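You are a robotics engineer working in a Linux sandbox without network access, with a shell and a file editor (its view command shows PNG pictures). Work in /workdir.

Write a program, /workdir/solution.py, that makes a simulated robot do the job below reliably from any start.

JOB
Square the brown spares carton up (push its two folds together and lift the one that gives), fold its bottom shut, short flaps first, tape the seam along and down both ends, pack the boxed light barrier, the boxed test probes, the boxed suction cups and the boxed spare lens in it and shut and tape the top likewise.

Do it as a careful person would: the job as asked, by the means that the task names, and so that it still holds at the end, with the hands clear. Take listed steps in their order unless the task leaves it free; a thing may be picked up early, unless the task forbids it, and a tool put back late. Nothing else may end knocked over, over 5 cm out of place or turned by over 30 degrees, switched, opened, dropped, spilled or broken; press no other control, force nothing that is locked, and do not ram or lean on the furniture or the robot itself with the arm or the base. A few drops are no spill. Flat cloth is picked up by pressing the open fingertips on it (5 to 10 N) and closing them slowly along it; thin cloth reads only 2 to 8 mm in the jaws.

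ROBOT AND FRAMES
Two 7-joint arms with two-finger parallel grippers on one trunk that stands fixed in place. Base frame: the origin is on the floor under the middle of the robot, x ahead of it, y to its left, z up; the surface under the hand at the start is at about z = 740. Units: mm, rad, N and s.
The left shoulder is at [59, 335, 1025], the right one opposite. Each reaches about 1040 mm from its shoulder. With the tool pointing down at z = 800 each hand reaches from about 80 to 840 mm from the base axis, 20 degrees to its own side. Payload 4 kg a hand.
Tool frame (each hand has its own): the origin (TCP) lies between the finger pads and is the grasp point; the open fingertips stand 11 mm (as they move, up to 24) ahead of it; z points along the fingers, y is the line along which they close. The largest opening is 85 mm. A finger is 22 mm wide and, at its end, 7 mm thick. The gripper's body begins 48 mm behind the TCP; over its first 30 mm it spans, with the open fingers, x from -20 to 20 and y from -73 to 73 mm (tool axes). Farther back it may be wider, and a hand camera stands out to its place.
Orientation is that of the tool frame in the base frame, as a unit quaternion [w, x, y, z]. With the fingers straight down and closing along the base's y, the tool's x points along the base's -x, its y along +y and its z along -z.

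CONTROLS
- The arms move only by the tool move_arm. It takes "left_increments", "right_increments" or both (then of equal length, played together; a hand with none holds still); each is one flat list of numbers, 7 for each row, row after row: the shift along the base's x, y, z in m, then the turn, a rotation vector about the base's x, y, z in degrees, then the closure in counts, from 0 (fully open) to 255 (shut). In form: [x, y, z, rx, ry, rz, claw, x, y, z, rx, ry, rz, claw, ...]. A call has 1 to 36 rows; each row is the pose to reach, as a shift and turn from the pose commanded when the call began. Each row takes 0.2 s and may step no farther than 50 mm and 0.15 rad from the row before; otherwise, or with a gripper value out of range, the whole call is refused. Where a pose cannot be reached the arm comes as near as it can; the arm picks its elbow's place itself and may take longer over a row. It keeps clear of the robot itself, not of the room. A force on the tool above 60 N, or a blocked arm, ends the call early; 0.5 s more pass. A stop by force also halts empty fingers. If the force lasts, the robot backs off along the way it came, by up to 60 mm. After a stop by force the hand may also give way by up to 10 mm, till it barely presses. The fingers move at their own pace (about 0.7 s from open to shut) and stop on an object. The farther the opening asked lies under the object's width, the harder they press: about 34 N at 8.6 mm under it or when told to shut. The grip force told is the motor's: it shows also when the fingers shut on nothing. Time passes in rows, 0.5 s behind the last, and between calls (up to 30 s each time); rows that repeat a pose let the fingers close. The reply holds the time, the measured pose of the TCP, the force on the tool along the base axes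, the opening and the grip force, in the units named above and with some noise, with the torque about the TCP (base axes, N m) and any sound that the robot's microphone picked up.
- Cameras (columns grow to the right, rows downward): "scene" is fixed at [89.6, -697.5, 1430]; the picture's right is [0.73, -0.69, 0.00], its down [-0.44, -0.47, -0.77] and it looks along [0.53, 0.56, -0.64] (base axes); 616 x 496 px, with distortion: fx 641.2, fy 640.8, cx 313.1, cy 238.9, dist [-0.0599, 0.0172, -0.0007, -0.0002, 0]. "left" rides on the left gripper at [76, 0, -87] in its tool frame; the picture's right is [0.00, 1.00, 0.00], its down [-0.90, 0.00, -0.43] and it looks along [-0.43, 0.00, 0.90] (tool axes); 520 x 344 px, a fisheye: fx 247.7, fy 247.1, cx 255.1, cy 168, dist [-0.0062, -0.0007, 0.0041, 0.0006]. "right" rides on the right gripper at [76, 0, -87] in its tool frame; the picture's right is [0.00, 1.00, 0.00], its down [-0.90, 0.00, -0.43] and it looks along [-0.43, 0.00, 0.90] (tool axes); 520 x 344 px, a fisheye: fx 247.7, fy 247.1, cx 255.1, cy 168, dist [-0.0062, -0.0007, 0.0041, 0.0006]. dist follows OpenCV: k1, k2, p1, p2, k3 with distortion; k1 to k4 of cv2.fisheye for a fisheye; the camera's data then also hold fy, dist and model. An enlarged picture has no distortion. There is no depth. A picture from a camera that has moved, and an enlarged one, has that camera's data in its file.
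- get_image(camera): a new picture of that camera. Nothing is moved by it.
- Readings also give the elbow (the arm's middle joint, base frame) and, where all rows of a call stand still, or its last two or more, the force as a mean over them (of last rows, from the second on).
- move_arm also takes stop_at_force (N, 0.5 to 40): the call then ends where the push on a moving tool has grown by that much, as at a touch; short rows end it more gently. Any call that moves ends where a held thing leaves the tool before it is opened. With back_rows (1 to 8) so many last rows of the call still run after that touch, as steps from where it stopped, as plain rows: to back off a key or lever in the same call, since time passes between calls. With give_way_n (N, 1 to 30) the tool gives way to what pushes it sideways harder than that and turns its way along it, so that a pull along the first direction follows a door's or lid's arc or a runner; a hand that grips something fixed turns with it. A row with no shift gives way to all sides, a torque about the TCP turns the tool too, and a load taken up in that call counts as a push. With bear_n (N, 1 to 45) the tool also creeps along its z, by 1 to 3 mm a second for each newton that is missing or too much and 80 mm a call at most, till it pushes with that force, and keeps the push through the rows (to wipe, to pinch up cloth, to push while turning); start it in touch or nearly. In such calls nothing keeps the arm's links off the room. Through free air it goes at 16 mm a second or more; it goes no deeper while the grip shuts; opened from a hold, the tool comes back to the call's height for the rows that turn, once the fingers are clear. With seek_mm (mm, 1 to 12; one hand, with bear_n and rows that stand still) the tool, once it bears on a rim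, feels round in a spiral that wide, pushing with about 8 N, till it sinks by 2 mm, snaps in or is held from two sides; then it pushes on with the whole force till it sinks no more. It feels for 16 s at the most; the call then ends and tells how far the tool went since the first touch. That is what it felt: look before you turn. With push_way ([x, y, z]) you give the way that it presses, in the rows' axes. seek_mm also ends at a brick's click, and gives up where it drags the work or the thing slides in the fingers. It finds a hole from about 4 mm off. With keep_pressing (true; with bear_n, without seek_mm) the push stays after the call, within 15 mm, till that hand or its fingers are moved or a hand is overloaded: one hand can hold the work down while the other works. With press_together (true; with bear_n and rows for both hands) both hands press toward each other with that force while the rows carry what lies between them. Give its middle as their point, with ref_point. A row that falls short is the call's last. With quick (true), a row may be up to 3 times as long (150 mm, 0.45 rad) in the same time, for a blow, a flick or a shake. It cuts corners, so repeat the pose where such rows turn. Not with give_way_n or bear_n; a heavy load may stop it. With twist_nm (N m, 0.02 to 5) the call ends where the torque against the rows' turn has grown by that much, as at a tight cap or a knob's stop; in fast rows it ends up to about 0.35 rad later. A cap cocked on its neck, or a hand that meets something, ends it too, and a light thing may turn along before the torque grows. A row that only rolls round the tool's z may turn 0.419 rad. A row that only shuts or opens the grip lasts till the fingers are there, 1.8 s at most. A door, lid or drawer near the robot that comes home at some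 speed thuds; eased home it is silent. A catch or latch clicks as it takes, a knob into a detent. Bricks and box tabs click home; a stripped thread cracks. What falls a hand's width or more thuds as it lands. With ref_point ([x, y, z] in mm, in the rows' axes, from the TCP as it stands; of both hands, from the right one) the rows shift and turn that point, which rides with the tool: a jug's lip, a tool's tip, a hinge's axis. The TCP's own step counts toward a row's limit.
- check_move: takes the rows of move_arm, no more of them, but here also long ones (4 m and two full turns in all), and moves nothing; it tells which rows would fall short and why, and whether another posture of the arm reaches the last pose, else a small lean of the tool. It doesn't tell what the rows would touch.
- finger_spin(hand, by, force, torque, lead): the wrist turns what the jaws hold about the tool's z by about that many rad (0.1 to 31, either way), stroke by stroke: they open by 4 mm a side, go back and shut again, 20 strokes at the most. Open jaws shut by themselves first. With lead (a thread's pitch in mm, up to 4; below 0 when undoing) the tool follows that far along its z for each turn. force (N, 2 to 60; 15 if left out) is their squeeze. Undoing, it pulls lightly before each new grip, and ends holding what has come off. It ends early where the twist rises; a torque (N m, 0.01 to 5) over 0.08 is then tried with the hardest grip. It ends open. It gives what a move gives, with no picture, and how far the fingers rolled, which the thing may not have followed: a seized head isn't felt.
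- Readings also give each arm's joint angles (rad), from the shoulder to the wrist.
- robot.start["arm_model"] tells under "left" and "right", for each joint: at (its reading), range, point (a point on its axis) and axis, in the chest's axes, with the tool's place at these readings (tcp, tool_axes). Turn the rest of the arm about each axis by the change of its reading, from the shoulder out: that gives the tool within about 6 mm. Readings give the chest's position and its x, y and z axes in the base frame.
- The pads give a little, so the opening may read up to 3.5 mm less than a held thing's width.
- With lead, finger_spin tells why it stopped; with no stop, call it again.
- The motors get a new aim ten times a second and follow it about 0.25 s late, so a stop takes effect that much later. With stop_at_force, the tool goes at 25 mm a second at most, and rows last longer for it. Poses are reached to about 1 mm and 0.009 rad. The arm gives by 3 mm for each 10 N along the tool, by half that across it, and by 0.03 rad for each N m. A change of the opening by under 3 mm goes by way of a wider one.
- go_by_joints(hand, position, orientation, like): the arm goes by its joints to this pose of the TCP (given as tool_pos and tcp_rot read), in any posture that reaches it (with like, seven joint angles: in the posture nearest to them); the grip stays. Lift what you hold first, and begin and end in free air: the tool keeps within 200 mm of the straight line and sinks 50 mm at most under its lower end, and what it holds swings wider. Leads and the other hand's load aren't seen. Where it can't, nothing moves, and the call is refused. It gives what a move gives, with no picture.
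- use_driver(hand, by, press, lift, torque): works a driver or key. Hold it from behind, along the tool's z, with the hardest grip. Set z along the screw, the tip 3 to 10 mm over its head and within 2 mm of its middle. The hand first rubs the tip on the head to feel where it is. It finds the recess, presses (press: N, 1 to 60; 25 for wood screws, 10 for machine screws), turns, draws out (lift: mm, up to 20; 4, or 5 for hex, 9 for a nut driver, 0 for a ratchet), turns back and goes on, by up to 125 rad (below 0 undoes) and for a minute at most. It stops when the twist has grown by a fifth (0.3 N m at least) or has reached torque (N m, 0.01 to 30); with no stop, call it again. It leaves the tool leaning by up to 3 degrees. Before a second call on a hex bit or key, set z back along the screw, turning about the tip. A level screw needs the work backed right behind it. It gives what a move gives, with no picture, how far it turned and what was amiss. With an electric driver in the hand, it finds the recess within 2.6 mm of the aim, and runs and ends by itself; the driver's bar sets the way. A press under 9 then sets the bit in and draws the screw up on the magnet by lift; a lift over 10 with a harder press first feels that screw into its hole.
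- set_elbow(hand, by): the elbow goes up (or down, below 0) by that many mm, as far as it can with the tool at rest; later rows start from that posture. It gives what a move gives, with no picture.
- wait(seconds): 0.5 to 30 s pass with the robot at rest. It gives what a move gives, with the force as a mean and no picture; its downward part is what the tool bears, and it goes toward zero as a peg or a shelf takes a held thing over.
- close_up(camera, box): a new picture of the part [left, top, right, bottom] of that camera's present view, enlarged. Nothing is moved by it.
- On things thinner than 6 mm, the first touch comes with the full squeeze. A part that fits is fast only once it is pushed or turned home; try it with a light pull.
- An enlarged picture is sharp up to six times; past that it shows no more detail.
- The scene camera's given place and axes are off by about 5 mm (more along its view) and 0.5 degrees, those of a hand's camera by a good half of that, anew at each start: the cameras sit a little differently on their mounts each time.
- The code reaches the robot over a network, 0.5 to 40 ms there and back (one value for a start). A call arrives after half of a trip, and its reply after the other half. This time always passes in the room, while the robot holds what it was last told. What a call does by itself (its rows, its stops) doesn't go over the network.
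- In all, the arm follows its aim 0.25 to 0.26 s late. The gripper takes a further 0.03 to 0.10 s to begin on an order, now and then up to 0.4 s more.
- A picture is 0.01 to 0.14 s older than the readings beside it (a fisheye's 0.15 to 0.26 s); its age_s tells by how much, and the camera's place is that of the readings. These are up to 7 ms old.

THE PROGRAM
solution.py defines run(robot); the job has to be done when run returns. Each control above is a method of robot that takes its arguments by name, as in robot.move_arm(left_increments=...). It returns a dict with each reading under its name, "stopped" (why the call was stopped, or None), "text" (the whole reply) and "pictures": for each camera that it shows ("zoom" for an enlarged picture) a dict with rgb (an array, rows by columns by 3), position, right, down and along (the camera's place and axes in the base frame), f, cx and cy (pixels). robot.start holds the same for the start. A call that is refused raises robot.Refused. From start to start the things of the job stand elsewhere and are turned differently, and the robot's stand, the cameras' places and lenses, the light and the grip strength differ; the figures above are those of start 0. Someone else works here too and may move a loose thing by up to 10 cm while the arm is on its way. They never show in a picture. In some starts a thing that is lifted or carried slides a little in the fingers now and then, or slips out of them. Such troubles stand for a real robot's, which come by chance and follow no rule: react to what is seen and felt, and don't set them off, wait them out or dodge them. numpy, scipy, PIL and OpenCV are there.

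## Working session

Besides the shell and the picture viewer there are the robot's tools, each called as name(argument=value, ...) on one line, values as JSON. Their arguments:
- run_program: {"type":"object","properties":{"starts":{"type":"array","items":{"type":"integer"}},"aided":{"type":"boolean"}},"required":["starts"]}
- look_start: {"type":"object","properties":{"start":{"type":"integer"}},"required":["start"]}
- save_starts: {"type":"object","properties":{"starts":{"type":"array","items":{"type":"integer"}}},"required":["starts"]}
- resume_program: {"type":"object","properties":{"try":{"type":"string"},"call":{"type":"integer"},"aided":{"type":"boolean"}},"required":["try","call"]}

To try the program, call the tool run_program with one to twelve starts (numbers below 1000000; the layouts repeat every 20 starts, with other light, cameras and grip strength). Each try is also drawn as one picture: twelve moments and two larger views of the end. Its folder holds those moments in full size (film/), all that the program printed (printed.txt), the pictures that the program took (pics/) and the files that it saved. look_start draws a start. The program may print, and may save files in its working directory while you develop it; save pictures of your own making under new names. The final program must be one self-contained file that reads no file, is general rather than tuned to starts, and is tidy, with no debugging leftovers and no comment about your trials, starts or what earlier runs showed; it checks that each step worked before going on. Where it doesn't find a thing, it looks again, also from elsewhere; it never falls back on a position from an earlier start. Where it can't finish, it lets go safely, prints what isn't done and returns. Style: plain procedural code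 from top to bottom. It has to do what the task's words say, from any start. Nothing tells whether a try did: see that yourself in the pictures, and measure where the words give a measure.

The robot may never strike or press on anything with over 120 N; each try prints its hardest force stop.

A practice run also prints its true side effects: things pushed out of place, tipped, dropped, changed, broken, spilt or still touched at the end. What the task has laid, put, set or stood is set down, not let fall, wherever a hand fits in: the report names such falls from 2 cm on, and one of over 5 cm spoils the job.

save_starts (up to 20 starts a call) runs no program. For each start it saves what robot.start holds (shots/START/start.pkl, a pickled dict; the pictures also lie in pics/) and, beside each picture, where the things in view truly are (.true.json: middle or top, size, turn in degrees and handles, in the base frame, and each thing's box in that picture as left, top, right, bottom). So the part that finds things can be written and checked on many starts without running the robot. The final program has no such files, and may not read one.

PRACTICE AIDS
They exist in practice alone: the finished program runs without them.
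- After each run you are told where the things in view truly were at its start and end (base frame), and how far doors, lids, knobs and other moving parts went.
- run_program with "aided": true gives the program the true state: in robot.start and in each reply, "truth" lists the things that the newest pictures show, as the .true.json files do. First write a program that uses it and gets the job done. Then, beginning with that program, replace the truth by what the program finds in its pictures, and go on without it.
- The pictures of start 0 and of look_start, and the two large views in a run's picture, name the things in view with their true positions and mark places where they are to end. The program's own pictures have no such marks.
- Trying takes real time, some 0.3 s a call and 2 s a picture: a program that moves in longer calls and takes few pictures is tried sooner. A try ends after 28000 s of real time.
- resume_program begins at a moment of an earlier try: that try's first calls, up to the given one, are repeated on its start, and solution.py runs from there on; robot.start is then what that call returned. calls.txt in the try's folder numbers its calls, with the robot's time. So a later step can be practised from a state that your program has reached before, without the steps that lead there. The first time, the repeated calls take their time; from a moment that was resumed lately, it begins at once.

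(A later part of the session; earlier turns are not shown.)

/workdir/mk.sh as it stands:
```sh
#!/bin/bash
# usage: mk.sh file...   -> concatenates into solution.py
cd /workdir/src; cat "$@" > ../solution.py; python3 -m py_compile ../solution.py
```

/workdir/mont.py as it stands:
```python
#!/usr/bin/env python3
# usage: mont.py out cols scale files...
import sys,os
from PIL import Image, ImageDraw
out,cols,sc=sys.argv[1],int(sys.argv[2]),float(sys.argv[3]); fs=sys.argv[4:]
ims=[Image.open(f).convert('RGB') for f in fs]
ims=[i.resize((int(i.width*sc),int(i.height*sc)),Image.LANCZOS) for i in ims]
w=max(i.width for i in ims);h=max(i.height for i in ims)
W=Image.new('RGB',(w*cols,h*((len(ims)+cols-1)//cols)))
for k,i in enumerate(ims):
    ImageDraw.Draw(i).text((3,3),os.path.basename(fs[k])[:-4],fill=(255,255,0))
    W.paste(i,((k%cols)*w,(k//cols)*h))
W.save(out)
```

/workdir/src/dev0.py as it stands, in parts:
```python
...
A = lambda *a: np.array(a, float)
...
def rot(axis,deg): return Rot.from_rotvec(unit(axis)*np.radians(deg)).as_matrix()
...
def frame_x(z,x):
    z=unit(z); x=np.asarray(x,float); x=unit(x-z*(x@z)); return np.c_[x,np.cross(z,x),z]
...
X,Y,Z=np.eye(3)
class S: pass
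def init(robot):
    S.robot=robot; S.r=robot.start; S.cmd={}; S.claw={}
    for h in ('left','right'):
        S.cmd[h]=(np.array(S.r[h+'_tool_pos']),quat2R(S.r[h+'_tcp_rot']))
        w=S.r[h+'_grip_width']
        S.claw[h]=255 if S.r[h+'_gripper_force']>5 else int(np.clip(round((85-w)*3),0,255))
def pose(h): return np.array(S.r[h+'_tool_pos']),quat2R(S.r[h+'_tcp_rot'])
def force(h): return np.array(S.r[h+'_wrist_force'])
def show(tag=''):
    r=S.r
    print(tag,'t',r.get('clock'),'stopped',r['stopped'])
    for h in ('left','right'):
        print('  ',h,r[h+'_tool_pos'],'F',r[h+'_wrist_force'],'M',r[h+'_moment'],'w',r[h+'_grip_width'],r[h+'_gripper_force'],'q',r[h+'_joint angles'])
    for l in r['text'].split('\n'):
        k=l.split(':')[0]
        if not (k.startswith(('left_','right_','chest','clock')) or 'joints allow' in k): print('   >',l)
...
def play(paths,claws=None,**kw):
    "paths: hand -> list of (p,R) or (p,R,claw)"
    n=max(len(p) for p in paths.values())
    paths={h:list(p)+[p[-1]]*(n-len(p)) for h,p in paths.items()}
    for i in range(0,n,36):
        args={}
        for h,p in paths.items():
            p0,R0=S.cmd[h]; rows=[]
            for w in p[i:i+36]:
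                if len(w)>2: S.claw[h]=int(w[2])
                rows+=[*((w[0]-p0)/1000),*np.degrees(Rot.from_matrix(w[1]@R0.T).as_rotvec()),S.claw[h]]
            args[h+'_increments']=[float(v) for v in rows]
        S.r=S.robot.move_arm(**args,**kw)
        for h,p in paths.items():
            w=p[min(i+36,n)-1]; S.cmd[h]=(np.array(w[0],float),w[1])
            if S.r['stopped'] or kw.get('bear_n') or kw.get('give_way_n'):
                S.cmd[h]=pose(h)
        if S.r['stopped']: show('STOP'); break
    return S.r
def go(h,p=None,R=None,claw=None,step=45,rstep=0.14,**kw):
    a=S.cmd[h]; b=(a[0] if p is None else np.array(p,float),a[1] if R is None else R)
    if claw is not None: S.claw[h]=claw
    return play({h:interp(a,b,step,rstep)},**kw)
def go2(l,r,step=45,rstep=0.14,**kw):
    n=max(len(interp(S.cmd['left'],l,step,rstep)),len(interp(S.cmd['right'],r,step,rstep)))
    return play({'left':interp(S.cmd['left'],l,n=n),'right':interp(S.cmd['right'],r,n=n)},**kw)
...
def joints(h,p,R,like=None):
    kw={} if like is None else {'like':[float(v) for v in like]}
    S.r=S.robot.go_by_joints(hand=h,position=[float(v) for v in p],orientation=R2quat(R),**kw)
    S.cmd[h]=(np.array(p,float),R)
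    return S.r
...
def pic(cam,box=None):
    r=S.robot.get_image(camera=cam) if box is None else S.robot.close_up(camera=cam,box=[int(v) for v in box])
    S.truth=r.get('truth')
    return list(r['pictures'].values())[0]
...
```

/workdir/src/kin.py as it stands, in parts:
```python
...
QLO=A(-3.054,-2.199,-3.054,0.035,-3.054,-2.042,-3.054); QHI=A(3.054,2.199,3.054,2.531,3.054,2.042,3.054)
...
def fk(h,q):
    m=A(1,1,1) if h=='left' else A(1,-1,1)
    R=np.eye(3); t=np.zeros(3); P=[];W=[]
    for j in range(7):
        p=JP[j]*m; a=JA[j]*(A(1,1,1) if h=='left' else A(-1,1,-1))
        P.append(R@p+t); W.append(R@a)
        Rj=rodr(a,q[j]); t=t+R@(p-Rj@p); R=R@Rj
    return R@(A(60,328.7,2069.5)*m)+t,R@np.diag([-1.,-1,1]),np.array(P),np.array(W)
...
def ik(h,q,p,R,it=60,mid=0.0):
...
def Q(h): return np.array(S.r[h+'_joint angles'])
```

View /workdir/v/a.png

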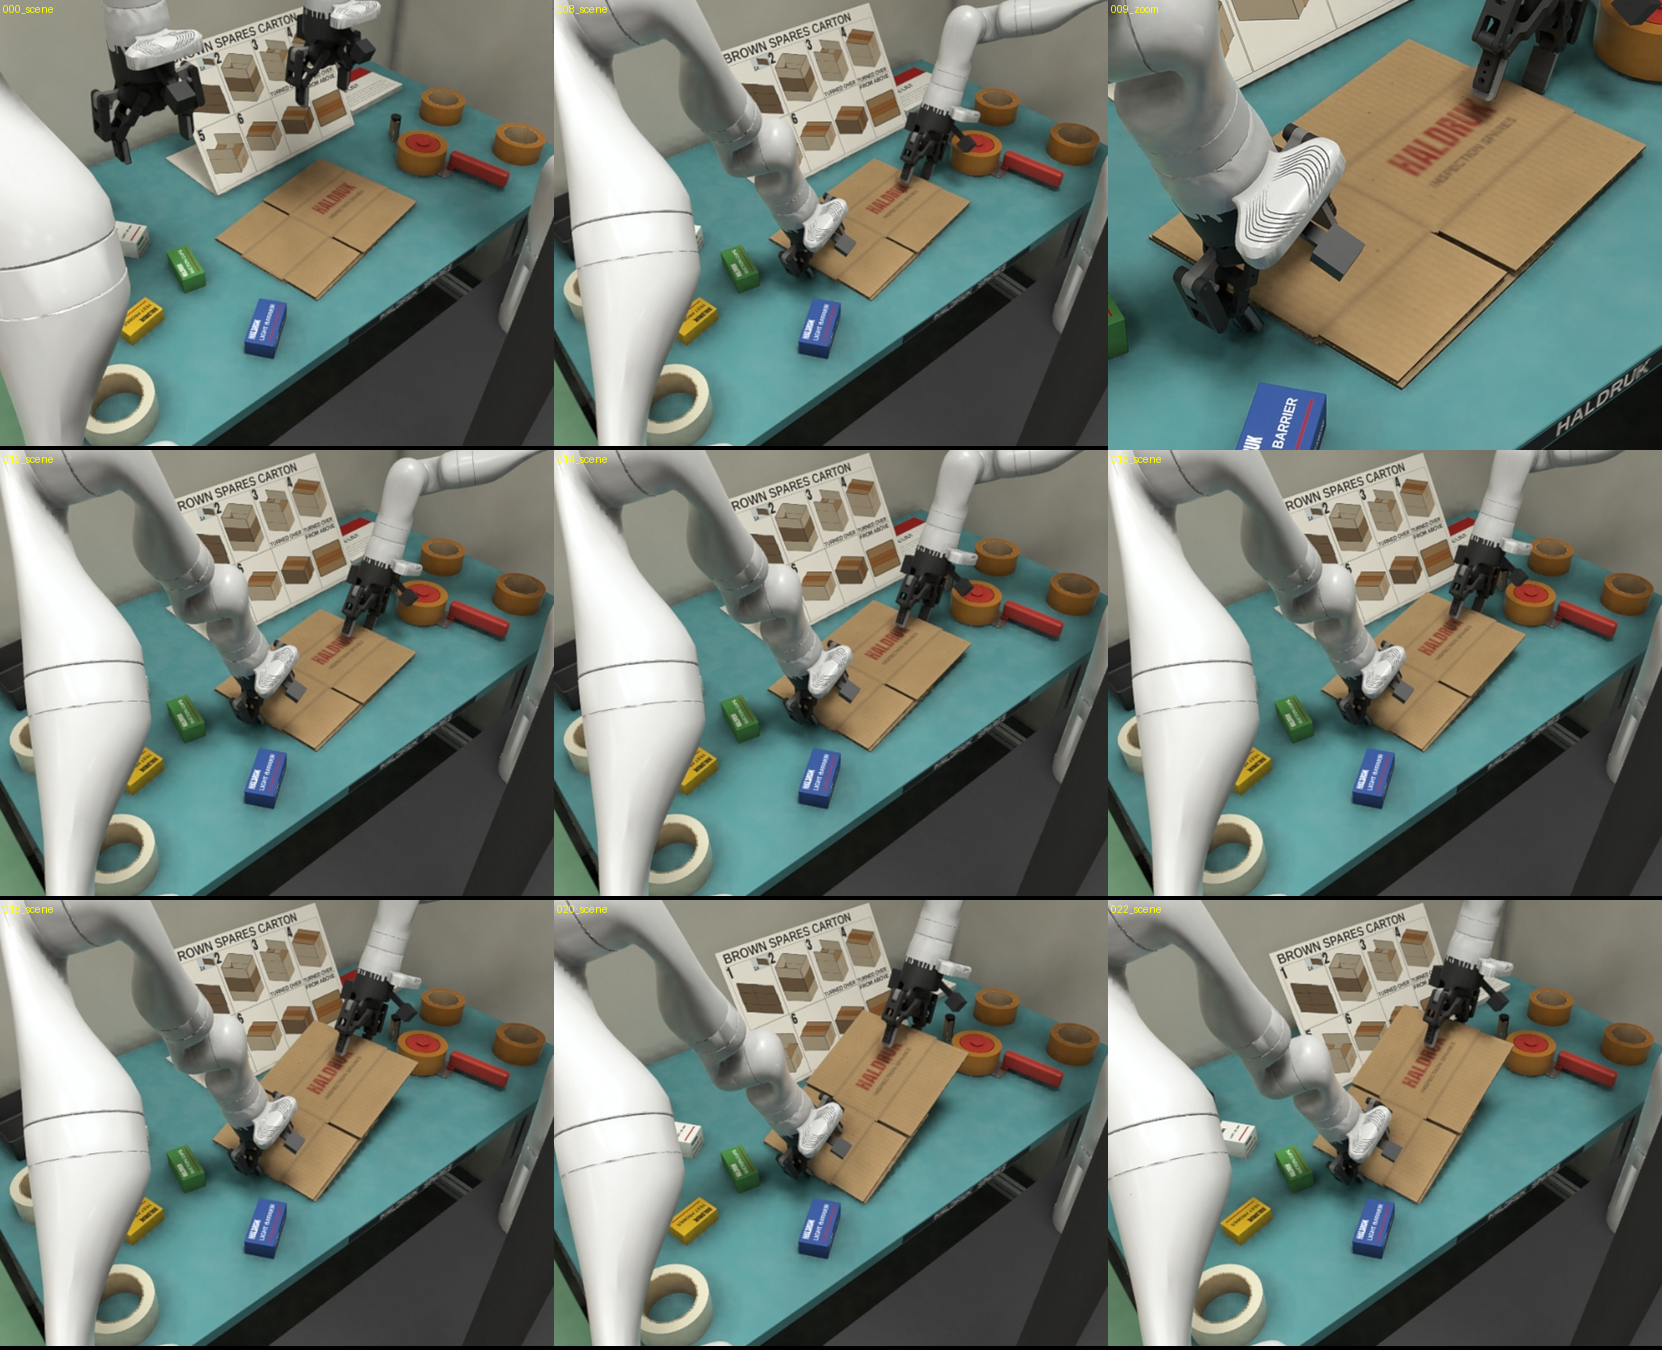

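```bash
cd /workdir/src && python3 - <<'EOF'
s=open('dev0.py').read()
s=s.replace("class S: pass","""class S: pass
import builtins,time
_log=open('log.txt','w')
def print(*a): builtins.print(*a,file=_log,flush=True)
def tr(name):
    for t in S.truth or []:
        if t['name']==name or t['name']=='brown spares carton '+name: return t
def state(tag,cam='scene',box=None):
    pic(cam,box); c=tr('brown spares carton') or {}
    ab=lambda n:''.join(w[0] for w in n[20:].replace(' flap','').split())
    print(tag,'t',S.r['clock'],c.get('centre'),c.get('yaw'),c.get('tilt'),' '.join(sorted('%s=%g'%(ab(t['name']),t['now']) for t in S.truth or [] if 'now' in t)),'FL',force('left'),'FR',force('right'))
""")
s=s.replace("if S.r['stopped']: show('STOP'); break","""if S.r['stopped']:
            if 'as much as was asked' not in S.r['stopped']: show('STOP')
            break
        for l in S.r['text'].split('\\n'):
            if 'out of reach' in l or 'short' in l: print('   !',l)""")
open('dev0.py','w').write(s)
EOF
cat > /workdir/res.sh <<'EOF'
#!/bin/bash
# usage: res.sh npics cols scale  : log and montage of the last run
cd /workdir; d=$(ls -d runs/* | tail -1); echo $d $(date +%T) $(tail -1 $d/calls.txt); cat $d/log.txt 2>/dev/null | cut -c1-${W:-260}; tail -n 8 $d/printed.txt
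[ -n "$1" ] && ./mont.py v/a.png ${2:-3} ${3:-0.8} $(ls $d/pics/*.png | tail -$1)
true
EOF
chmod +x /workdir/res.sh
cat > e3.py <<'EOF'
def run(robot):
    init(robot); t0=time.time()
    c=A(453,-171,740); a=np.radians(11); w=A(np.cos(a),np.sin(a),0); u=A(-np.sin(a),np.cos(a),0)
    RL=frame_x(-Z,-u); RR=frame_x(-Z,u)
    pl=c+u*125+Z*22; pr=c-u*265+Z*22
    S.claw['left']=S.claw['right']=90
    go2((pl+Z*80,RL),(pr+Z*80,RR)); show()
    go2((pl+Z*8,RL),(pr+Z*8,RR))
    for h,p in (('left',pl),('right',pr)):
        go(h,p-Z*10,stop_at_force=3)
        print(h,'tip',pose(h)[0])
        go(h,pose(h)[0]+Z*1.5)
    go('left',S.cmd['left'][0]-u*13)
    go('right',S.cmd['right'][0]+u*25,stop_at_force=6)
    state('touch'); show(); print(time.time()-t0)
    for k in range(6):
        go('right',S.cmd['right'][0]+u*3)
        state('push %d'%k,box=[220,160,470,360]); print(time.time()-t0)
    show()
EOF
/workdir/mk.sh dev0.py kin.py e3.py
```

```text
(no output)
```

run_program(starts=[4], aided=true)

```text
start 4: the program ran to its end; ended at 15 s after 21 calls; force stops 0; side effects: sp carton is still touched; sp carton right is still touched; sp carton back is still touched; sp carton left is still touched; picture: runs/006_start4/film.png
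truly, at the start (base frame, mm): brown spares carton middle [453.0, -171.0, 742.0], turned -79.0 degrees; boxed light barrier middle [315.0, 10.0, 756.0], turned -53.0 degrees; brown spares carton inside top [409.0, -180.0, 813.0], turned -79.0 degrees; boxed test probes middle [457.0, 158.0, 753.0], turned 103.0 degrees; boxed suction cups middle [507.0, 37.0, 757.0], turned -11.0 degrees; boxed spare lens middle [637.0, 83.0, 760.0], turned -53.0 degrees; brown spares carton back wall middle [479.0, -309.0, 751.0], turned to 178.0 degrees (shut 90.0, open 0.0); brown spares carton back top flap middle [564.0, -292.0, 751.0], turned to 0.0 degrees (shut 90.0, open 0.0); brown spares carton back bottom flap middle [394.0, -325.0, 751.0], turned to 0.0 degrees (shut 90.0, open 0.0); brown spares carton left wall middle [447.0, -142.0, 748.0], turned to 2.0 degrees (shut 90.0, open 0.0); brown spares carton front top flap middle [537.0, -155.0, 742.0], turned to 0.0 degrees (shut 90.0, open 0.0); brown spares carton left top flap middle [528.0, -126.0, 748.0], turned to 0.0 degrees (shut 90.0, open 0.0); brown spares carton front bottom flap middle [368.0, -188.0, 742.0], turned to 0.0 degrees (shut 90.0, open 0.0); brown spares carton left bottom flap middle [366.0, -157.0, 748.0], turned to 0.0 degrees (shut 90.0, open 0.0); leaflet middle [764.0, -337.0, 873.0], turned -87.0 degrees; cream tape roll middle [330.0, 260.0, 764.0], turned -90.0 degrees
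truly, at the end (base frame, mm): brown spares carton middle [451.0, -160.0, 742.0], turned -79.0 degrees; boxed light barrier middle [315.0, 10.0, 756.0], turned -53.0 degrees; brown spares carton inside top [407.0, -168.0, 814.0], turned -79.0 degrees; boxed test probes middle [457.0, 158.0, 753.0], turned 103.0 degrees; boxed suction cups middle [507.0, 37.0, 757.0], turned -11.0 degrees; boxed spare lens middle [637.0, 83.0, 760.0], turned -53.0 degrees; brown spares carton left wall middle [445.0, -130.0, 748.0], turned to 2.0 degrees (shut 90.0, open 0.0); brown spares carton back wall middle [477.0, -297.0, 751.0], turned to 178.0 degrees (shut 90.0, open 0.0); brown spares carton left top flap middle [526.0, -115.0, 748.0], turned to 0.0 degrees (shut 90.0, open 0.0); brown spares carton left bottom flap middle [364.0, -146.0, 748.0], turned to 0.0 degrees (shut 90.0, open 0.0); brown spares carton back bottom flap middle [392.0, -313.0, 751.0], turned to 0.0 degrees (shut 90.0, open 0.0); brown spares carton back top flap middle [562.0, -281.0, 751.0], turned to 0.0 degrees (shut 90.0, open 0.0); brown spares carton front top flap middle [536.0, -144.0, 742.0], turned to 0.0 degrees (shut 90.0, open 0.0); brown spares carton front bottom flap middle [366.0, -176.0, 742.0], turned to 0.0 degrees (shut 90.0, open 0.0); red tape gun middle [439.0, -566.0, 769.0], turned 10.0 degrees; leaflet middle [764.0, -337.0, 873.0], turned -87.0 degrees
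truly, parts that move: brown spares carton back wall turns from 90 (shut) to 0 (open) degrees: 178 at the start, 178 to 178 on the way, 178 at the end; brown spares carton back top flap turns from 90 (shut) to 0 (open) degrees: 0 at the start, 0 to 0 on the way, 0 at the end; brown spares carton back bottom flap turns from 90 (shut) to 0 (open) degrees: 0 at the start, 0 to 0 on the way, 0 at the end; brown spares carton left wall turns from 90 (shut) to 0 (open) degrees: 2 at the start, 2 to 2 on the way, 2 at the end; brown spares carton front top flap turns from 90 (shut) to 0 (open) degrees: 0 at the start, 0 to 0 on the way, 0 at the end; brown spares carton left top flap turns from 90 (shut) to 0 (open) degrees: 0 at the start, 0 to 0 on the way, 0 at the end; brown spares carton front bottom flap turns from 90 (shut) to 0 (open) degrees: 0 at the start, 0 to 0 on the way, 0 at the end; brown spares carton left bottom flap turns from 90 (shut) to 0 (open) degrees: 0 at the start, 0 to 0 on the way, 0 at the end
```

```bash
/workdir/res.sh 2 2 1
```

```text
runs/006_start4 03:15:44 21 15.4 s close_up
 t 3.2 stopped None
   left [429.6, -48.7, 841.5] F [-0.4, 0.0, -0.1] M [0.0, -0.05, -0.02] w 55.1 0.1 q [0.843, 0.721, 0.08, 1.501, -0.068, 0.922, 0.635]
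   right [502.5, -431.3, 841.9] F [-0.6, 0.6, 0.6] M [-0.02, -0.06, 0.01] w 55.2 0.2 q [-0.513, 0.639, -0.435, 1.759, 0.351, 0.822, 1.674]
left tip [428.8 -48.8 759.9]
right tip [ 503.  -431.7  760. ]
touch t 10.8 [452.0, -168.0, 742.0] -79.0 0 bb=0 bt=0 bw=178 fb=0 ft=0 lb=0 lt=0 lw=2 FL [-0.3  1.5  0.2] FR [ 0.  -0.4  0. ]
 t 10.8 stopped stopped in row 1 (right hand): the force on the tool changed by as much as was asked; the commanded pose now lies on the row's line, as far along as the tool got
   left [431.1, -58.7, 760.9] F [-0.3, 1.5, 0.2] M [0.05, -0.01, -0.03] w 55.1 0.1 q [0.843, 0.867, 0.063, 1.506, -0.066, 0.777, 0.625]
   right [499.1, -413.8, 761.9] F [0.0, -0.4, 0.0] M [0.02, -0.02, -0.03] w 55.2 0.0 q [-0.414, 0.766, -0.342, 1.848, 0.44, 0.6, 1.553]
   > stopped in row 1 (right hand): the force on the tool changed by as much as was asked; the commanded pose now lies on the row's line, as far along as the tool got
13.542913675308228
push 0 t 11.5 [452.0, -167.0, 742.0] -79.0 0 bb=0 bt=0 bw=178 fb=0 ft=0 lb=0 lt=0 lw=2 FL [-0.6  2.8  0.9] FR [ 0.3 -3.2  1.1]
16.310014963150024
push 1 t 12.4 [451.0, -165.0, 742.0] -79.0 0 bb=0 bt=0 bw=178 fb=0 ft=0 lb=0 lt=0 lw=2 FL [-1.2  5.2  0. ] FR [ 1.3 -5.5  0. ]
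19.600857496261597
push 2 t 13.1 [451.0, -164.0, 742.0] -79.0 0 bb=0 bt=0 bw=178 fb=0 ft=0 lb=0 lt=0 lw=2 FL [-2.1  5.9  1.5] FR [ 2.  -9.   0.8]
22.727778673171997
push 3 t 13.9 [451.0, -163.0, 742.0] -79.0 0 bb=0 bt=0 bw=178 fb=0 ft=0 lb=0 lt=0 lw=2 FL [-1.2  9.1  3.1] FR [  1.  -10.2  -0.5]
25.814498901367188
push 4 t 14.6 [451.0, -161.0, 742.0] -79.0 0 bb=0 bt=0 bw=178 fb=0 ft=0 lb=0 lt=0 lw=2 FL [-2.3 12.   2.9] FR [  2.9 -12.9   1. ]
29.174310207366943
push 5 t 15.4 [451.0, -160.0, 742.0] -79.0 0 bb=0 bt=0 bw=178 fb=0 ft=0 lb=0 lt=0 lw=2 FL [-4.2 12.9  3.8] FR [  2.5 -15.1  -0.6]
32.47826051712036
 t 15.4 stopped None
   left [430.6, -51.2, 760.8] F [-4.2, 12.9, 3.8] M [0.18, 0.09, -0.23] w 55.8 0.4 q [0.838, 0.866, 0.065, 1.513, -0.061, 0.785, 0.63]
   right [497.2, -405.9, 762.6] F [2.5, -15.1, -0.6] M [-0.23, -0.04, 0.24] w 55.5 0.6 q [-0.387, 0.757, -0.333, 1.864, 0.445, 0.588, 1.524]
```

View /workdir/v/a.png

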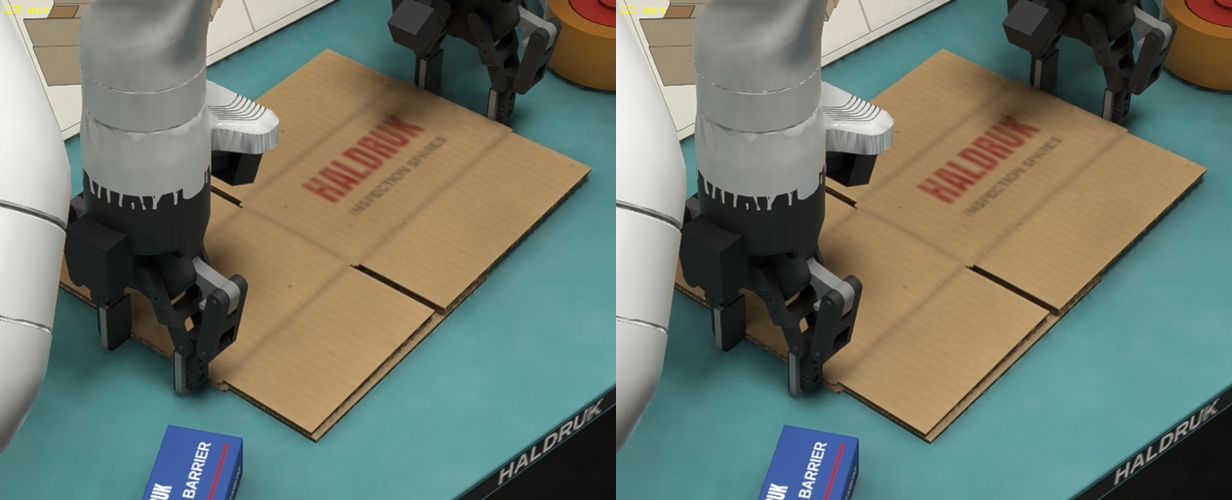

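```bash
cd /workdir/src && python3 - <<'EOF'
s=open('dev0.py').read()
s=s.replace("""def init(robot):
    S.robot=robot; S.r=robot.start; S.cmd={}; S.claw={}
""","""class Counted:
    def __init__(s,r): s.r=r; s.Refused=r.Refused
    def __getattr__(s,k):
        def f(**kw):
            S.n+=1
            return getattr(s.r,k)(**kw)
        return f
def mark(name,**extra):
    print('MARK',name,'call',S.n)
    pickle.dump(dict(n=S.n,cmd=S.cmd,claw=S.claw,r={k:v for k,v in S.r.items() if k!='pictures'},extra=extra),open(name+'.pkl','wb'))
def resume(robot,run,name):
    import glob
    d=pickle.load(open(glob.glob('/workdir/runs/%03d_*'%run)[0]+'/'+name+'.pkl','rb'))
    S.robot=Counted(robot); S.n=d['n']; S.cmd=d['cmd']; S.claw=d['claw']; S.r=d['r']
    return d['extra']
def init(robot):
    S.robot=Counted(robot); S.n=0; S.r=robot.start; S.cmd={}; S.claw={}
""")
open('dev0.py','w').write(s)
s=open('e3.py').read()
s=s[:s.index("    state('touch')")]+"""    mark('touch')
    for k in range(9):
        go2((S.cmd['left'][0]-u*4,RL),(S.cmd['right'][0]+u*4,RR))
        state('push %d'%k,box=[220,160,470,360]); print(pose('left')[0],pose('right')[0],S.r['left_moment'],S.r['right_moment']); mark('p%d'%k)
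        if S.r['stopped']: break
"""
open('e3.py','w').write(s)
EOF
/workdir/mk.sh dev0.py kin.py e3.py
```

```text
(no output)
```

run_program(starts=[4], aided=true)

```text
start 4: the program ran to its end; ended at 19 s after 26 calls; force stops 0; side effects: sp carton back is still touched; sp carton left is still touched; picture: runs/007_start4/film.png
truly, at the start (base frame, mm): brown spares carton middle [453.0, -171.0, 742.0], turned -79.0 degrees; boxed light barrier middle [315.0, 10.0, 756.0], turned -53.0 degrees; brown spares carton inside top [409.0, -180.0, 813.0], turned -79.0 degrees; boxed test probes middle [457.0, 158.0, 753.0], turned 103.0 degrees; boxed suction cups middle [507.0, 37.0, 757.0], turned -11.0 degrees; boxed spare lens middle [637.0, 83.0, 760.0], turned -53.0 degrees; brown spares carton back wall middle [479.0, -309.0, 751.0], turned to 178.0 degrees (shut 90.0, open 0.0); brown spares carton back top flap middle [564.0, -292.0, 751.0], turned to 0.0 degrees (shut 90.0, open 0.0); brown spares carton back bottom flap middle [394.0, -325.0, 751.0], turned to 0.0 degrees (shut 90.0, open 0.0); brown spares carton left wall middle [447.0, -142.0, 748.0], turned to 2.0 degrees (shut 90.0, open 0.0); brown spares carton front top flap middle [537.0, -155.0, 742.0], turned to 0.0 degrees (shut 90.0, open 0.0); brown spares carton left top flap middle [528.0, -126.0, 748.0], turned to 0.0 degrees (shut 90.0, open 0.0); brown spares carton front bottom flap middle [368.0, -188.0, 742.0], turned to 0.0 degrees (shut 90.0, open 0.0); brown spares carton left bottom flap middle [366.0, -157.0, 748.0], turned to 0.0 degrees (shut 90.0, open 0.0); leaflet middle [764.0, -337.0, 873.0], turned -87.0 degrees; cream tape roll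 middle [330.0, 260.0, 764.0], turned -90.0 degrees
truly, at the end (base frame, mm): brown spares carton middle [451.0, -161.0, 742.0], turned -79.0 degrees; boxed light barrier middle [315.0, 10.0, 756.0], turned -53.0 degrees; brown spares carton inside top [407.0, -169.0, 814.0], turned -79.0 degrees; boxed test probes middle [457.0, 158.0, 753.0], turned 103.0 degrees; boxed suction cups middle [507.0, 37.0, 757.0], turned -11.0 degrees; boxed spare lens middle [637.0, 83.0, 760.0], turned -53.0 degrees; brown spares carton left wall middle [445.0, -132.0, 749.0], turned to 2.7 degrees (shut 90.0, open 0.0); brown spares carton back wall middle [477.0, -299.0, 753.0], turned to 177.3 degrees (shut 90.0, open 0.0); brown spares carton left bottom flap middle [364.0, -147.0, 749.0], turned to 0.0 degrees (shut 90.0, open 0.0); brown spares carton right bottom flap middle [401.0, -344.0, 745.0], turned to 0.0 degrees (shut 90.0, open 0.0); brown spares carton left top flap middle [526.0, -116.0, 749.0], turned to 0.0 degrees (shut 90.0, open 0.0); brown spares carton front bottom flap middle [366.0, -177.0, 742.0], turned to 0.1 degrees (shut 90.0, open 0.0); brown spares carton back bottom flap middle [392.0, -315.0, 753.0], turned to 0.0 degrees (shut 90.0, open 0.0); brown spares carton back top flap middle [561.0, -283.0, 753.0], turned to 0.0 degrees (shut 90.0, open 0.0); brown spares carton front top flap middle [536.0, -145.0, 742.0], turned to 0.0 degrees (shut 90.0, open 0.0); red tape gun middle [439.0, -566.0, 769.0], turned 10.0 degrees
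truly, parts that move: brown spares carton back wall turns from 90 (shut) to 0 (open) degrees: 178 at the start, 176.8 to 178 on the way, 177.3 at the end; brown spares carton back top flap turns from 90 (shut) to 0 (open) degrees: 0 at the start, 0 to 0 on the way, 0 at the end; brown spares carton back bottom flap turns from 90 (shut) to 0 (open) degrees: 0 at the start, 0 to 0 on the way, 0 at the end; brown spares carton left wall turns from 90 (shut) to 0 (open) degrees: 2 at the start, 2 to 3.2 on the way, 2.7 at the end; brown spares carton front top flap turns from 90 (shut) to 0 (open) degrees: 0 at the start, 0 to 0 on the way, 0 at the end; brown spares carton left top flap turns from 90 (shut) to 0 (open) degrees: 0 at the start, 0 to 0 on the way, 0 at the end; brown spares carton front bottom flap turns from 90 (shut) to 0 (open) degrees: 0 at the start, 0 to 0.1 on the way, 0.1 at the end; brown spares carton left bottom flap turns from 90 (shut) to 0 (open) degrees: 0 at the start, 0 to 0 on the way, 0 at the end
```

```bash
/workdir/res.sh 2 2 1
```

```text
runs/007_start4 03:17:27 26 18.8 s close_up
 t 3.1 stopped None
   left [430.1, -49.4, 841.1] F [-0.1, -0.1, -0.2] M [0.01, -0.02, -0.02] w 55.1 0.1 q [0.843, 0.726, 0.08, 1.491, -0.068, 0.934, 0.634]
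   right [502.9, -431.4, 841.4] F [-0.1, 0.5, 0.7] M [0.0, 0.0, 0.01] w 55.2 0.2 q [-0.513, 0.642, -0.435, 1.756, 0.353, 0.826, 1.677]
left tip [428.4 -48.4 759.9]
right tip [ 502.8 -431.9  760.1]
MARK touch call 8
push 0 t 11.6 [452.0, -168.0, 742.0] -79.0 0 bb=0 bt=0 bw=178 fb=0 ft=0 lb=0 lt=0 lw=2 FL [-0.9  5.7  2.2] FR [ 1.3 -6.6 -0.8]
[431.8 -59.  761.2] [ 499.  -414.4  761.9] [0.05, 0.05, -0.09] [-0.1, -0.09, -0.06]
MARK p0 call 10
push 1 t 12.4 [452.0, -168.0, 742.0] -79.0 0 bb=0 bt=0 bw=178 fb=0 ft=0 lb=0 lt=0 lw=2 FL [-4.8 11.6  5.6] FR [  2.2 -10.6  -0.1]
[432.1 -59.2 761.3] [ 498.6 -414.4  762.2] [0.16, 0.12, -0.21] [-0.18, -0.01, 0.02]
MARK p1 call 12
push 2 t 13.1 [452.0, -168.0, 742.0] -79.0 0 bb=0 bt=0 bw=178 fb=0 ft=0 lb=0 lt=0 lw=2 FL [-5.2 17.5  6.6] FR [  3.1 -16.9  -0.1]
[432.4 -59.4 761.3] [ 498.5 -414.2  763.1] [0.22, 0.13, -0.26] [-0.3, 0.01, 0.11]
MARK p2 call 14
push 3 t 14.5 [454.0, -168.0, 742.0] -80.0 0 bb=0 bt=0 bw=178 fb=0.1 ft=0 lb=0 lt=0 lw=2.1 FL [-4.2 23.   5.9] FR [  5.1 -24.    1.1]
[432.6 -59.6 760.7] [ 498.8 -414.2  763.6] [0.25, 0.07, -0.67] [-0.34, -0.03, 0.26]
MARK p3 call 16
push 4 t 15.3 [454.0, -168.0, 742.0] -80.0 0 bb=0 bt=0 bw=177.4 fb=0.1 ft=0 lb=0 lt=0 lw=2.6 rb=-0 FL [-8.1 29.4 10.7] FR [  6.9 -28.9  -0.2]
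[433.2 -59.7 760. ] [ 499.  -413.9  763.3] [0.33, 0.35, -0.55] [-0.43, -0.08, 0.21]
MARK p4 call 18
push 5 t 16.1 [454.0, -168.0, 742.0] -80.0 0 bb=0 bt=0 bw=177.1 fb=0.1 ft=0 lb=0 lt=0 lw=2.9 rb=-0 FL [-8.4 31.6 11.8] FR [  7.4 -33.3   0. ]
[433.4 -59.9 760. ] [ 498.8 -413.8  763.8] [0.37, 0.28, -0.57] [-0.49, 0.0, 0.27]
MARK p5 call 20
push 6 t 16.8 [454.0, -167.0, 742.0] -80.0 0 bb=0 bt=0 bw=177 fb=0.1 ft=0 lb=0 lt=0 lw=3 rb=-0 FL [-5.8 34.5 11.9] FR [  8.1 -40.    0.2]
[433.1 -59.3 760.2] [ 498.8 -413.1  764. ] [0.45, 0.14, -0.63] [-0.51, -0.04, 0.34]
MARK p6 call 22
push 7 t 17.6 [452.0, -165.0, 742.0] -79.0 0 bb=0 bt=0 bw=176.8 fb=0.1 ft=0 lb=0 lt=0 lw=3.2 rb=-0 FL [-4.4 35.5 11.4] FR [  7.5 -41.6   1.1]
[431.7 -57.4 760.4] [ 497.5 -410.5  764.5] [0.53, -0.13, -0.61] [-0.58, -0.08, 0.49]
MARK p7 call 24
STOP t 18.8 stopped stopped in row 1 (left hand): the arm was blocked (hand on something outside); the commanded pose is now the measured one
   left [428.0, -54.4, 761.3] F [-1.7, 2.1, 3.4] M [0.02, -0.1, -0.03] w 55.3 0.3 q [0.874, 0.913, 0.084, 1.405, -0.031, 0.93, 0.583]
   right [496.1, -407.6, 764.0] F [-0.1, -1.2, 0.3] M [-0.01, 0.02, -0.01] w 55.3 0.3 q [-0.356, 0.747, -0.307, 1.873, 0.464, 0.583, 1.494]
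   > stops so far: 1
   > stopped in row 1 (left hand): the arm was blocked (hand on something outside); the commanded pose is now the measured one
push 8 t 18.8 [451.0, -161.0, 742.0] -79.0 0 bb=0 bt=0 bw=177.3 fb=0.1 ft=0 lb=0 lt=0 lw=2.7 rb=0 FL [-1.7  2.1  3.4] FR [-0.1 -1.2  0.3]
[428.  -54.4 761.3] [ 496.1 -407.6  764. ] [0.02, -0.1, -0.03] [-0.01, 0.02, -0.01]
MARK p8 call 26
```

View /workdir/v/a.png

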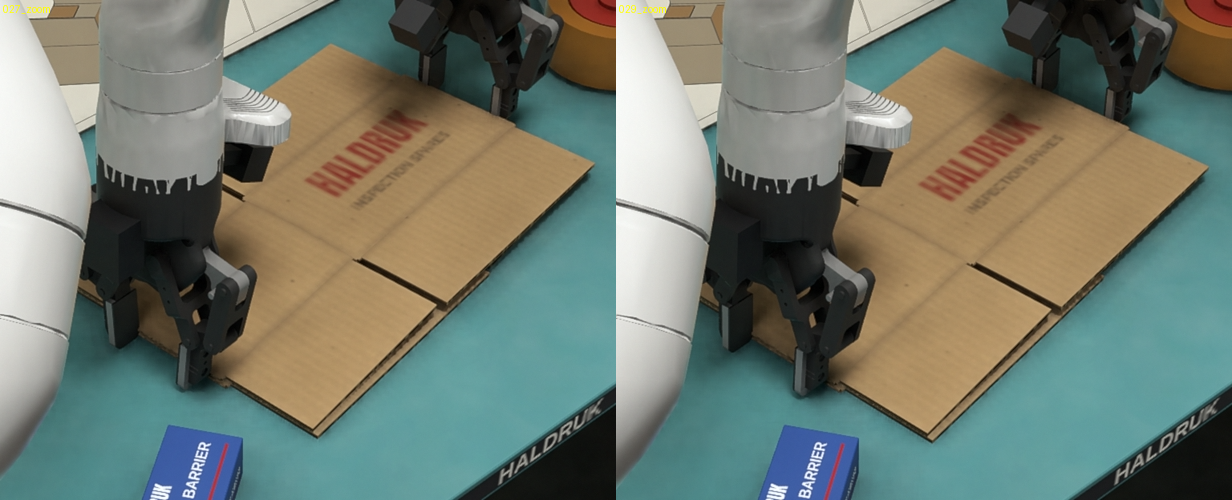

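```bash
cd /workdir/src && cat > e4.py <<'EOF'
def run(robot):
    resume(robot,7,'p4')
    c=A(454,-168,740); a=np.radians(10.5); w=A(np.cos(a),np.sin(a),0); u=A(-np.sin(a),np.cos(a),0)
    RL=S.cmd['left'][1]; RR=S.cmd['right'][1]
    l0=S.cmd['left'][0]; r0=S.cmd['right'][0]
    def at(th,relax):
        t=np.radians(th)
        return (l0+u*relax,RL),(r0+u*(140*(1-np.cos(t))-relax)+Z*140*(np.sin(t)-0.045),RR)
    last=(2.6,0)
    for th,rel in ((6,0),(12,10),(25,15),(45,16)):
        ps=[at(t,r) for t,r in zip(np.linspace(last[0],th,5)[1:],np.linspace(last[1],rel,5)[1:])]
        play({'left':[p[0] for p in ps],'right':[p[1] for p in ps]}); last=(th,rel)
        state('th %d'%th)
    mark('th45')
    go2((S.cmd['left'][0]+u*30,RL),(S.cmd['right'][0]-u*60,RR))
    state('rel'); S.r=S.robot.wait(seconds=5); state('rel+5')
    mark('rel')
EOF
/workdir/mk.sh dev0.py kin.py e4.py
```

```text
(no output)
```

resume_program(try="runs/007_start4", call=18, aided=true)

```text
start 4: the program ran to its end; ended at 27 s after 12 calls; force stops 0; side effects: none; picture: runs/008_start4/film.png
truly, at the start (base frame, mm): brown spares carton middle [453.0, -171.0, 742.0], turned -79.0 degrees; boxed light barrier middle [315.0, 10.0, 756.0], turned -53.0 degrees; brown spares carton inside top [409.0, -180.0, 813.0], turned -79.0 degrees; boxed test probes middle [457.0, 158.0, 753.0], turned 103.0 degrees; boxed suction cups middle [507.0, 37.0, 757.0], turned -11.0 degrees; boxed spare lens middle [637.0, 83.0, 760.0], turned -53.0 degrees; brown spares carton back wall middle [479.0, -309.0, 751.0], turned to 178.0 degrees (shut 90.0, open 0.0); brown spares carton back top flap middle [564.0, -292.0, 751.0], turned to 0.0 degrees (shut 90.0, open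 0.0); brown spares carton back bottom flap middle [394.0, -325.0, 751.0], turned to 0.0 degrees (shut 90.0, open 0.0); brown spares carton left wall middle [447.0, -142.0, 748.0], turned to 2.0 degrees (shut 90.0, open 0.0); brown spares carton front top flap middle [537.0, -155.0, 742.0], turned to 0.0 degrees (shut 90.0, open 0.0); brown spares carton left top flap middle [528.0, -126.0, 748.0], turned to 0.0 degrees (shut 90.0, open 0.0); brown spares carton front bottom flap middle [368.0, -188.0, 742.0], turned to 0.0 degrees (shut 90.0, open 0.0); brown spares carton left bottom flap middle [366.0, -157.0, 748.0], turned to 0.0 degrees (shut 90.0, open 0.0); leaflet middle [764.0, -337.0, 873.0], turned -87.0 degrees; cream tape roll middle [330.0, 260.0, 764.0], turned -90.0 degrees
truly, at the end (base frame, mm): brown spares carton middle [452.0, -165.0, 742.0], turned -79.0 degrees; boxed light barrier middle [315.0, 10.0, 756.0], turned -53.0 degrees; brown spares carton inside top [409.0, -173.0, 813.0], turned -79.0 degrees; boxed test probes middle [457.0, 158.0, 753.0], turned 103.0 degrees; boxed suction cups middle [507.0, 37.0, 757.0], turned -11.0 degrees; boxed spare lens middle [637.0, 83.0, 760.0], turned -53.0 degrees; brown spares carton left wall middle [446.0, -133.0, 761.0], turned to 12.3 degrees (shut 90.0, open 0.0); brown spares carton left top flap middle [527.0, -117.0, 761.0], turned to 0.0 degrees (shut 90.0, open 0.0); brown spares carton left bottom flap middle [365.0, -149.0, 761.0], turned to 0.0 degrees (shut 90.0, open 0.0); brown spares carton back wall middle [479.0, -299.0, 776.0], turned to 167.7 degrees (shut 90.0, open 0.0); brown spares carton front top flap middle [537.0, -148.0, 742.0], turned to 0.1 degrees (shut 90.0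, open 0.0); red tape gun middle [439.0, -566.0, 769.0], turned 10.0 degrees; brown spares carton front bottom flap middle [368.0, -181.0, 742.0], turned to 0.2 degrees (shut 90.0, open 0.0); brown spares carton right bottom flap middle [404.0, -346.0, 757.0], turned to -0.0 degrees (shut 90.0, open 0.0); brown spares carton back bottom flap middle [394.0, -315.0, 776.0], turned to 0.0 degrees (shut 90.0, open 0.0); brown spares carton back top flap middle [563.0, -282.0, 776.0], turned to 0.0 degrees (shut 90.0, open 0.0)
truly, parts that move: brown spares carton back wall turns from 90 (shut) to 0 (open) degrees: 178 at the start, 134.6 to 178 on the way, 167.7 at the end; brown spares carton back top flap turns from 90 (shut) to 0 (open) degrees: 0 at the start, 0 to 0 on the way, 0 at the end; brown spares carton back bottom flap turns from 90 (shut) to 0 (open) degrees: 0 at the start, 0 to 0 on the way, 0 at the end; brown spares carton left wall turns from 90 (shut) to 0 (open) degrees: 2 at the start, 2 to 45.4 on the way, 12.3 at the end; brown spares carton front top flap turns from 90 (shut) to 0 (open) degrees: 0 at the start, 0 to 0.1 on the way, 0.1 at the end; brown spares carton left top flap turns from 90 (shut) to 0 (open) degrees: 0 at the start, 0 to 0 on the way, 0 at the end; brown spares carton front bottom flap turns from 90 (shut) to 0 (open) degrees: 0 at the start, 0 to 0.2 on the way, 0.2 at the end; brown spares carton left bottom flap turns from 90 (shut) to 0 (open) degrees: 0 at the start, 0 to 0 on the way, 0 at the end
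```

```bash
/workdir/res.sh 3 3 0.9
```

```text
runs/008_start4 03:19:09 30 27.0 s get_image
th 6 t 16.4 [455.0, -168.0, 742.0] -80.0 0 bb=0 bt=0 bw=173.7 fb=0.2 ft=0 lb=0 lt=0 lw=6.3 rb=-0 FL [-9.2 28.7  9.9] FR [  7.5 -30.5   1.3]
th 12 t 17.8 [455.0, -168.0, 742.0] -80.0 0 bb=0 bt=0 bw=168 fb=0.2 ft=0 lb=0 lt=0 lw=12 rb=-0 FL [-4.1 14.9  4.8] FR [  4.3 -15.9   0.7]
th 25 t 19.2 [455.0, -167.0, 742.0] -79.0 0 bb=0 bt=0 bw=154.9 fb=0.2 ft=0 lb=0 lt=0 lw=25.1 rb=-0 FL [-2.   8.7  2.2] FR [  2.9 -10.    2.7]
th 45 t 20.5 [454.0, -168.0, 742.0] -79.0 0 bb=0 bt=0 bw=134.6 fb=0.2 ft=0 lb=0 lt=0 lw=45.4 rb=-0 rw=45.4 FL [-1.   8.3  1.3] FR [ 1.5 -9.2  6.3]
MARK th45 call 26
rel t 21.5 [452.0, -165.0, 742.0] -79.0 0 bb=0 bt=0 bw=167.7 fb=0.2 ft=0.1 lb=0 lt=0 lw=12.3 rb=-0 FL [0.4 0.5 1.3] FR [-0.2  0.4 -0.3]
rel+5 t 27.0 [452.0, -165.0, 742.0] -79.0 0 bb=0 bt=0 bw=167.7 fb=0.2 ft=0.1 lb=0 lt=0 lw=12.3 rb=-0 FL [ 0.5 -0.3 -0.1] FR [0.6 0.1 0.3]
MARK rel call 30
```

View /workdir/v/a.png

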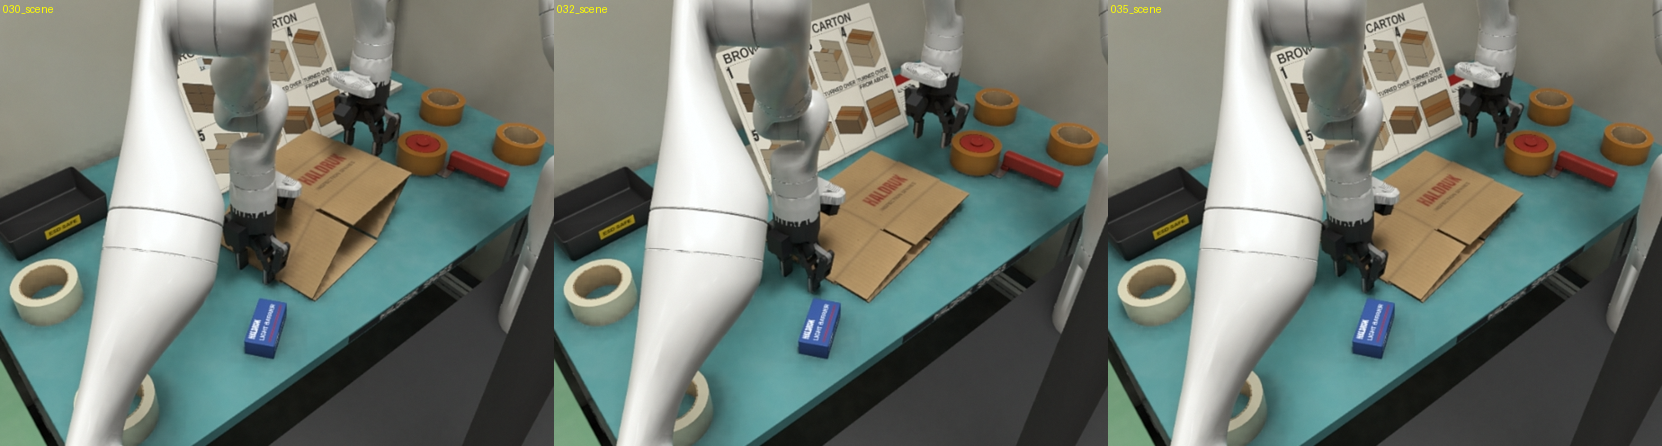

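```bash
cd /workdir/src && cat >> kin.py <<'EOF'
def cost(h,q):
    p,R,P,W=fk(h,q)
    return np.sum(((2*q-QLO-QHI)/(QHI-QLO))**8)+max(0,1050-P[3][2])/100
def best_q(h,p,R,seed=None):
    sg=1
    out=[]
    seeds=[seed] if seed is not None else [A(a,0.7,b,1.5,0,0.9,c) for a,b in((0,0),(0.5,-.5),(-.5,-.8)) for c in(-2,0,2)]
    for s in seeds:
        q,e=ik(h,s,p,R,40,mid=0.3); q,e=ik(h,q,p,R)
        if e<1: out.append((cost(h,q)+0.02*np.abs(q-Q(h))[:6].sum(),q))
    return min(out,key=lambda t:t[0])[1] if out else None
def jgo(h,p,R,seed=None):
    q=best_q(h,np.array(p,float),R,seed)
    joints(h,p,R,q); print('jgo',h,np.round(q,2).tolist(),S.r[h+'_joint angles'],S.r['clock'])
EOF
cat > e5.py <<'EOF'
def run(robot):
    init(robot)
    c=A(453,-171,740); a=np.radians(11); w=A(np.cos(a),np.sin(a),0); u=A(-np.sin(a),np.cos(a),0)
    RL=frame_x(-Z,u); RR=frame_x(-Z,-u)
    pl=c+u*120+Z*22; pr=c-u*260+Z*22
    jgo('left',pl+Z*120,RL); jgo('right',pr+Z*120,RR)
    S.claw['left']=S.claw['right']=90
    go2((pl+Z*10,RL),(pr+Z*10,RR)); go2((pl,RL),(pr,RR))
    l0=c+u*111+Z*22; r0=c-u*251+Z*22
    go2((l0-u*23,RL),(r0+u*23,RR),step=6); state('push'); show()
    def at(th,pre):
        t=np.radians(th); lean=np.clip((th-45)*0.6,0,28)
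        Rl=rot(w,-lean)@RL; piv=c+u*100+Z*4
        return (piv+rot(w,-lean)@(l0-piv)-u*pre+Z*11*np.sin(np.radians(lean)),Rl),(r0+u*(140*(1-np.cos(t))+pre)+Z*140*(np.sin(t)-0.045),RR)
    last=(2.6,23)
    for th,rel in ((6,23),(12,12),(25,5),(45,4),(70,3),(90,3)):
        ps=[at(t,r) for t,r in zip(np.linspace(last[0],th,5)[1:],np.linspace(last[1],rel,5)[1:])]
        play({'left':[p[0] for p in ps],'right':[p[1] for p in ps]}); last=(th,rel)
        if th>40: state('th %d'%th)
    mark('th90')
    go('right',S.cmd['right'][0]-u*120,step=15)
    state('rel'); 
    mark('rel')
EOF
/workdir/mk.sh dev0.py kin.py e5.py
```

```text
(no output)
```

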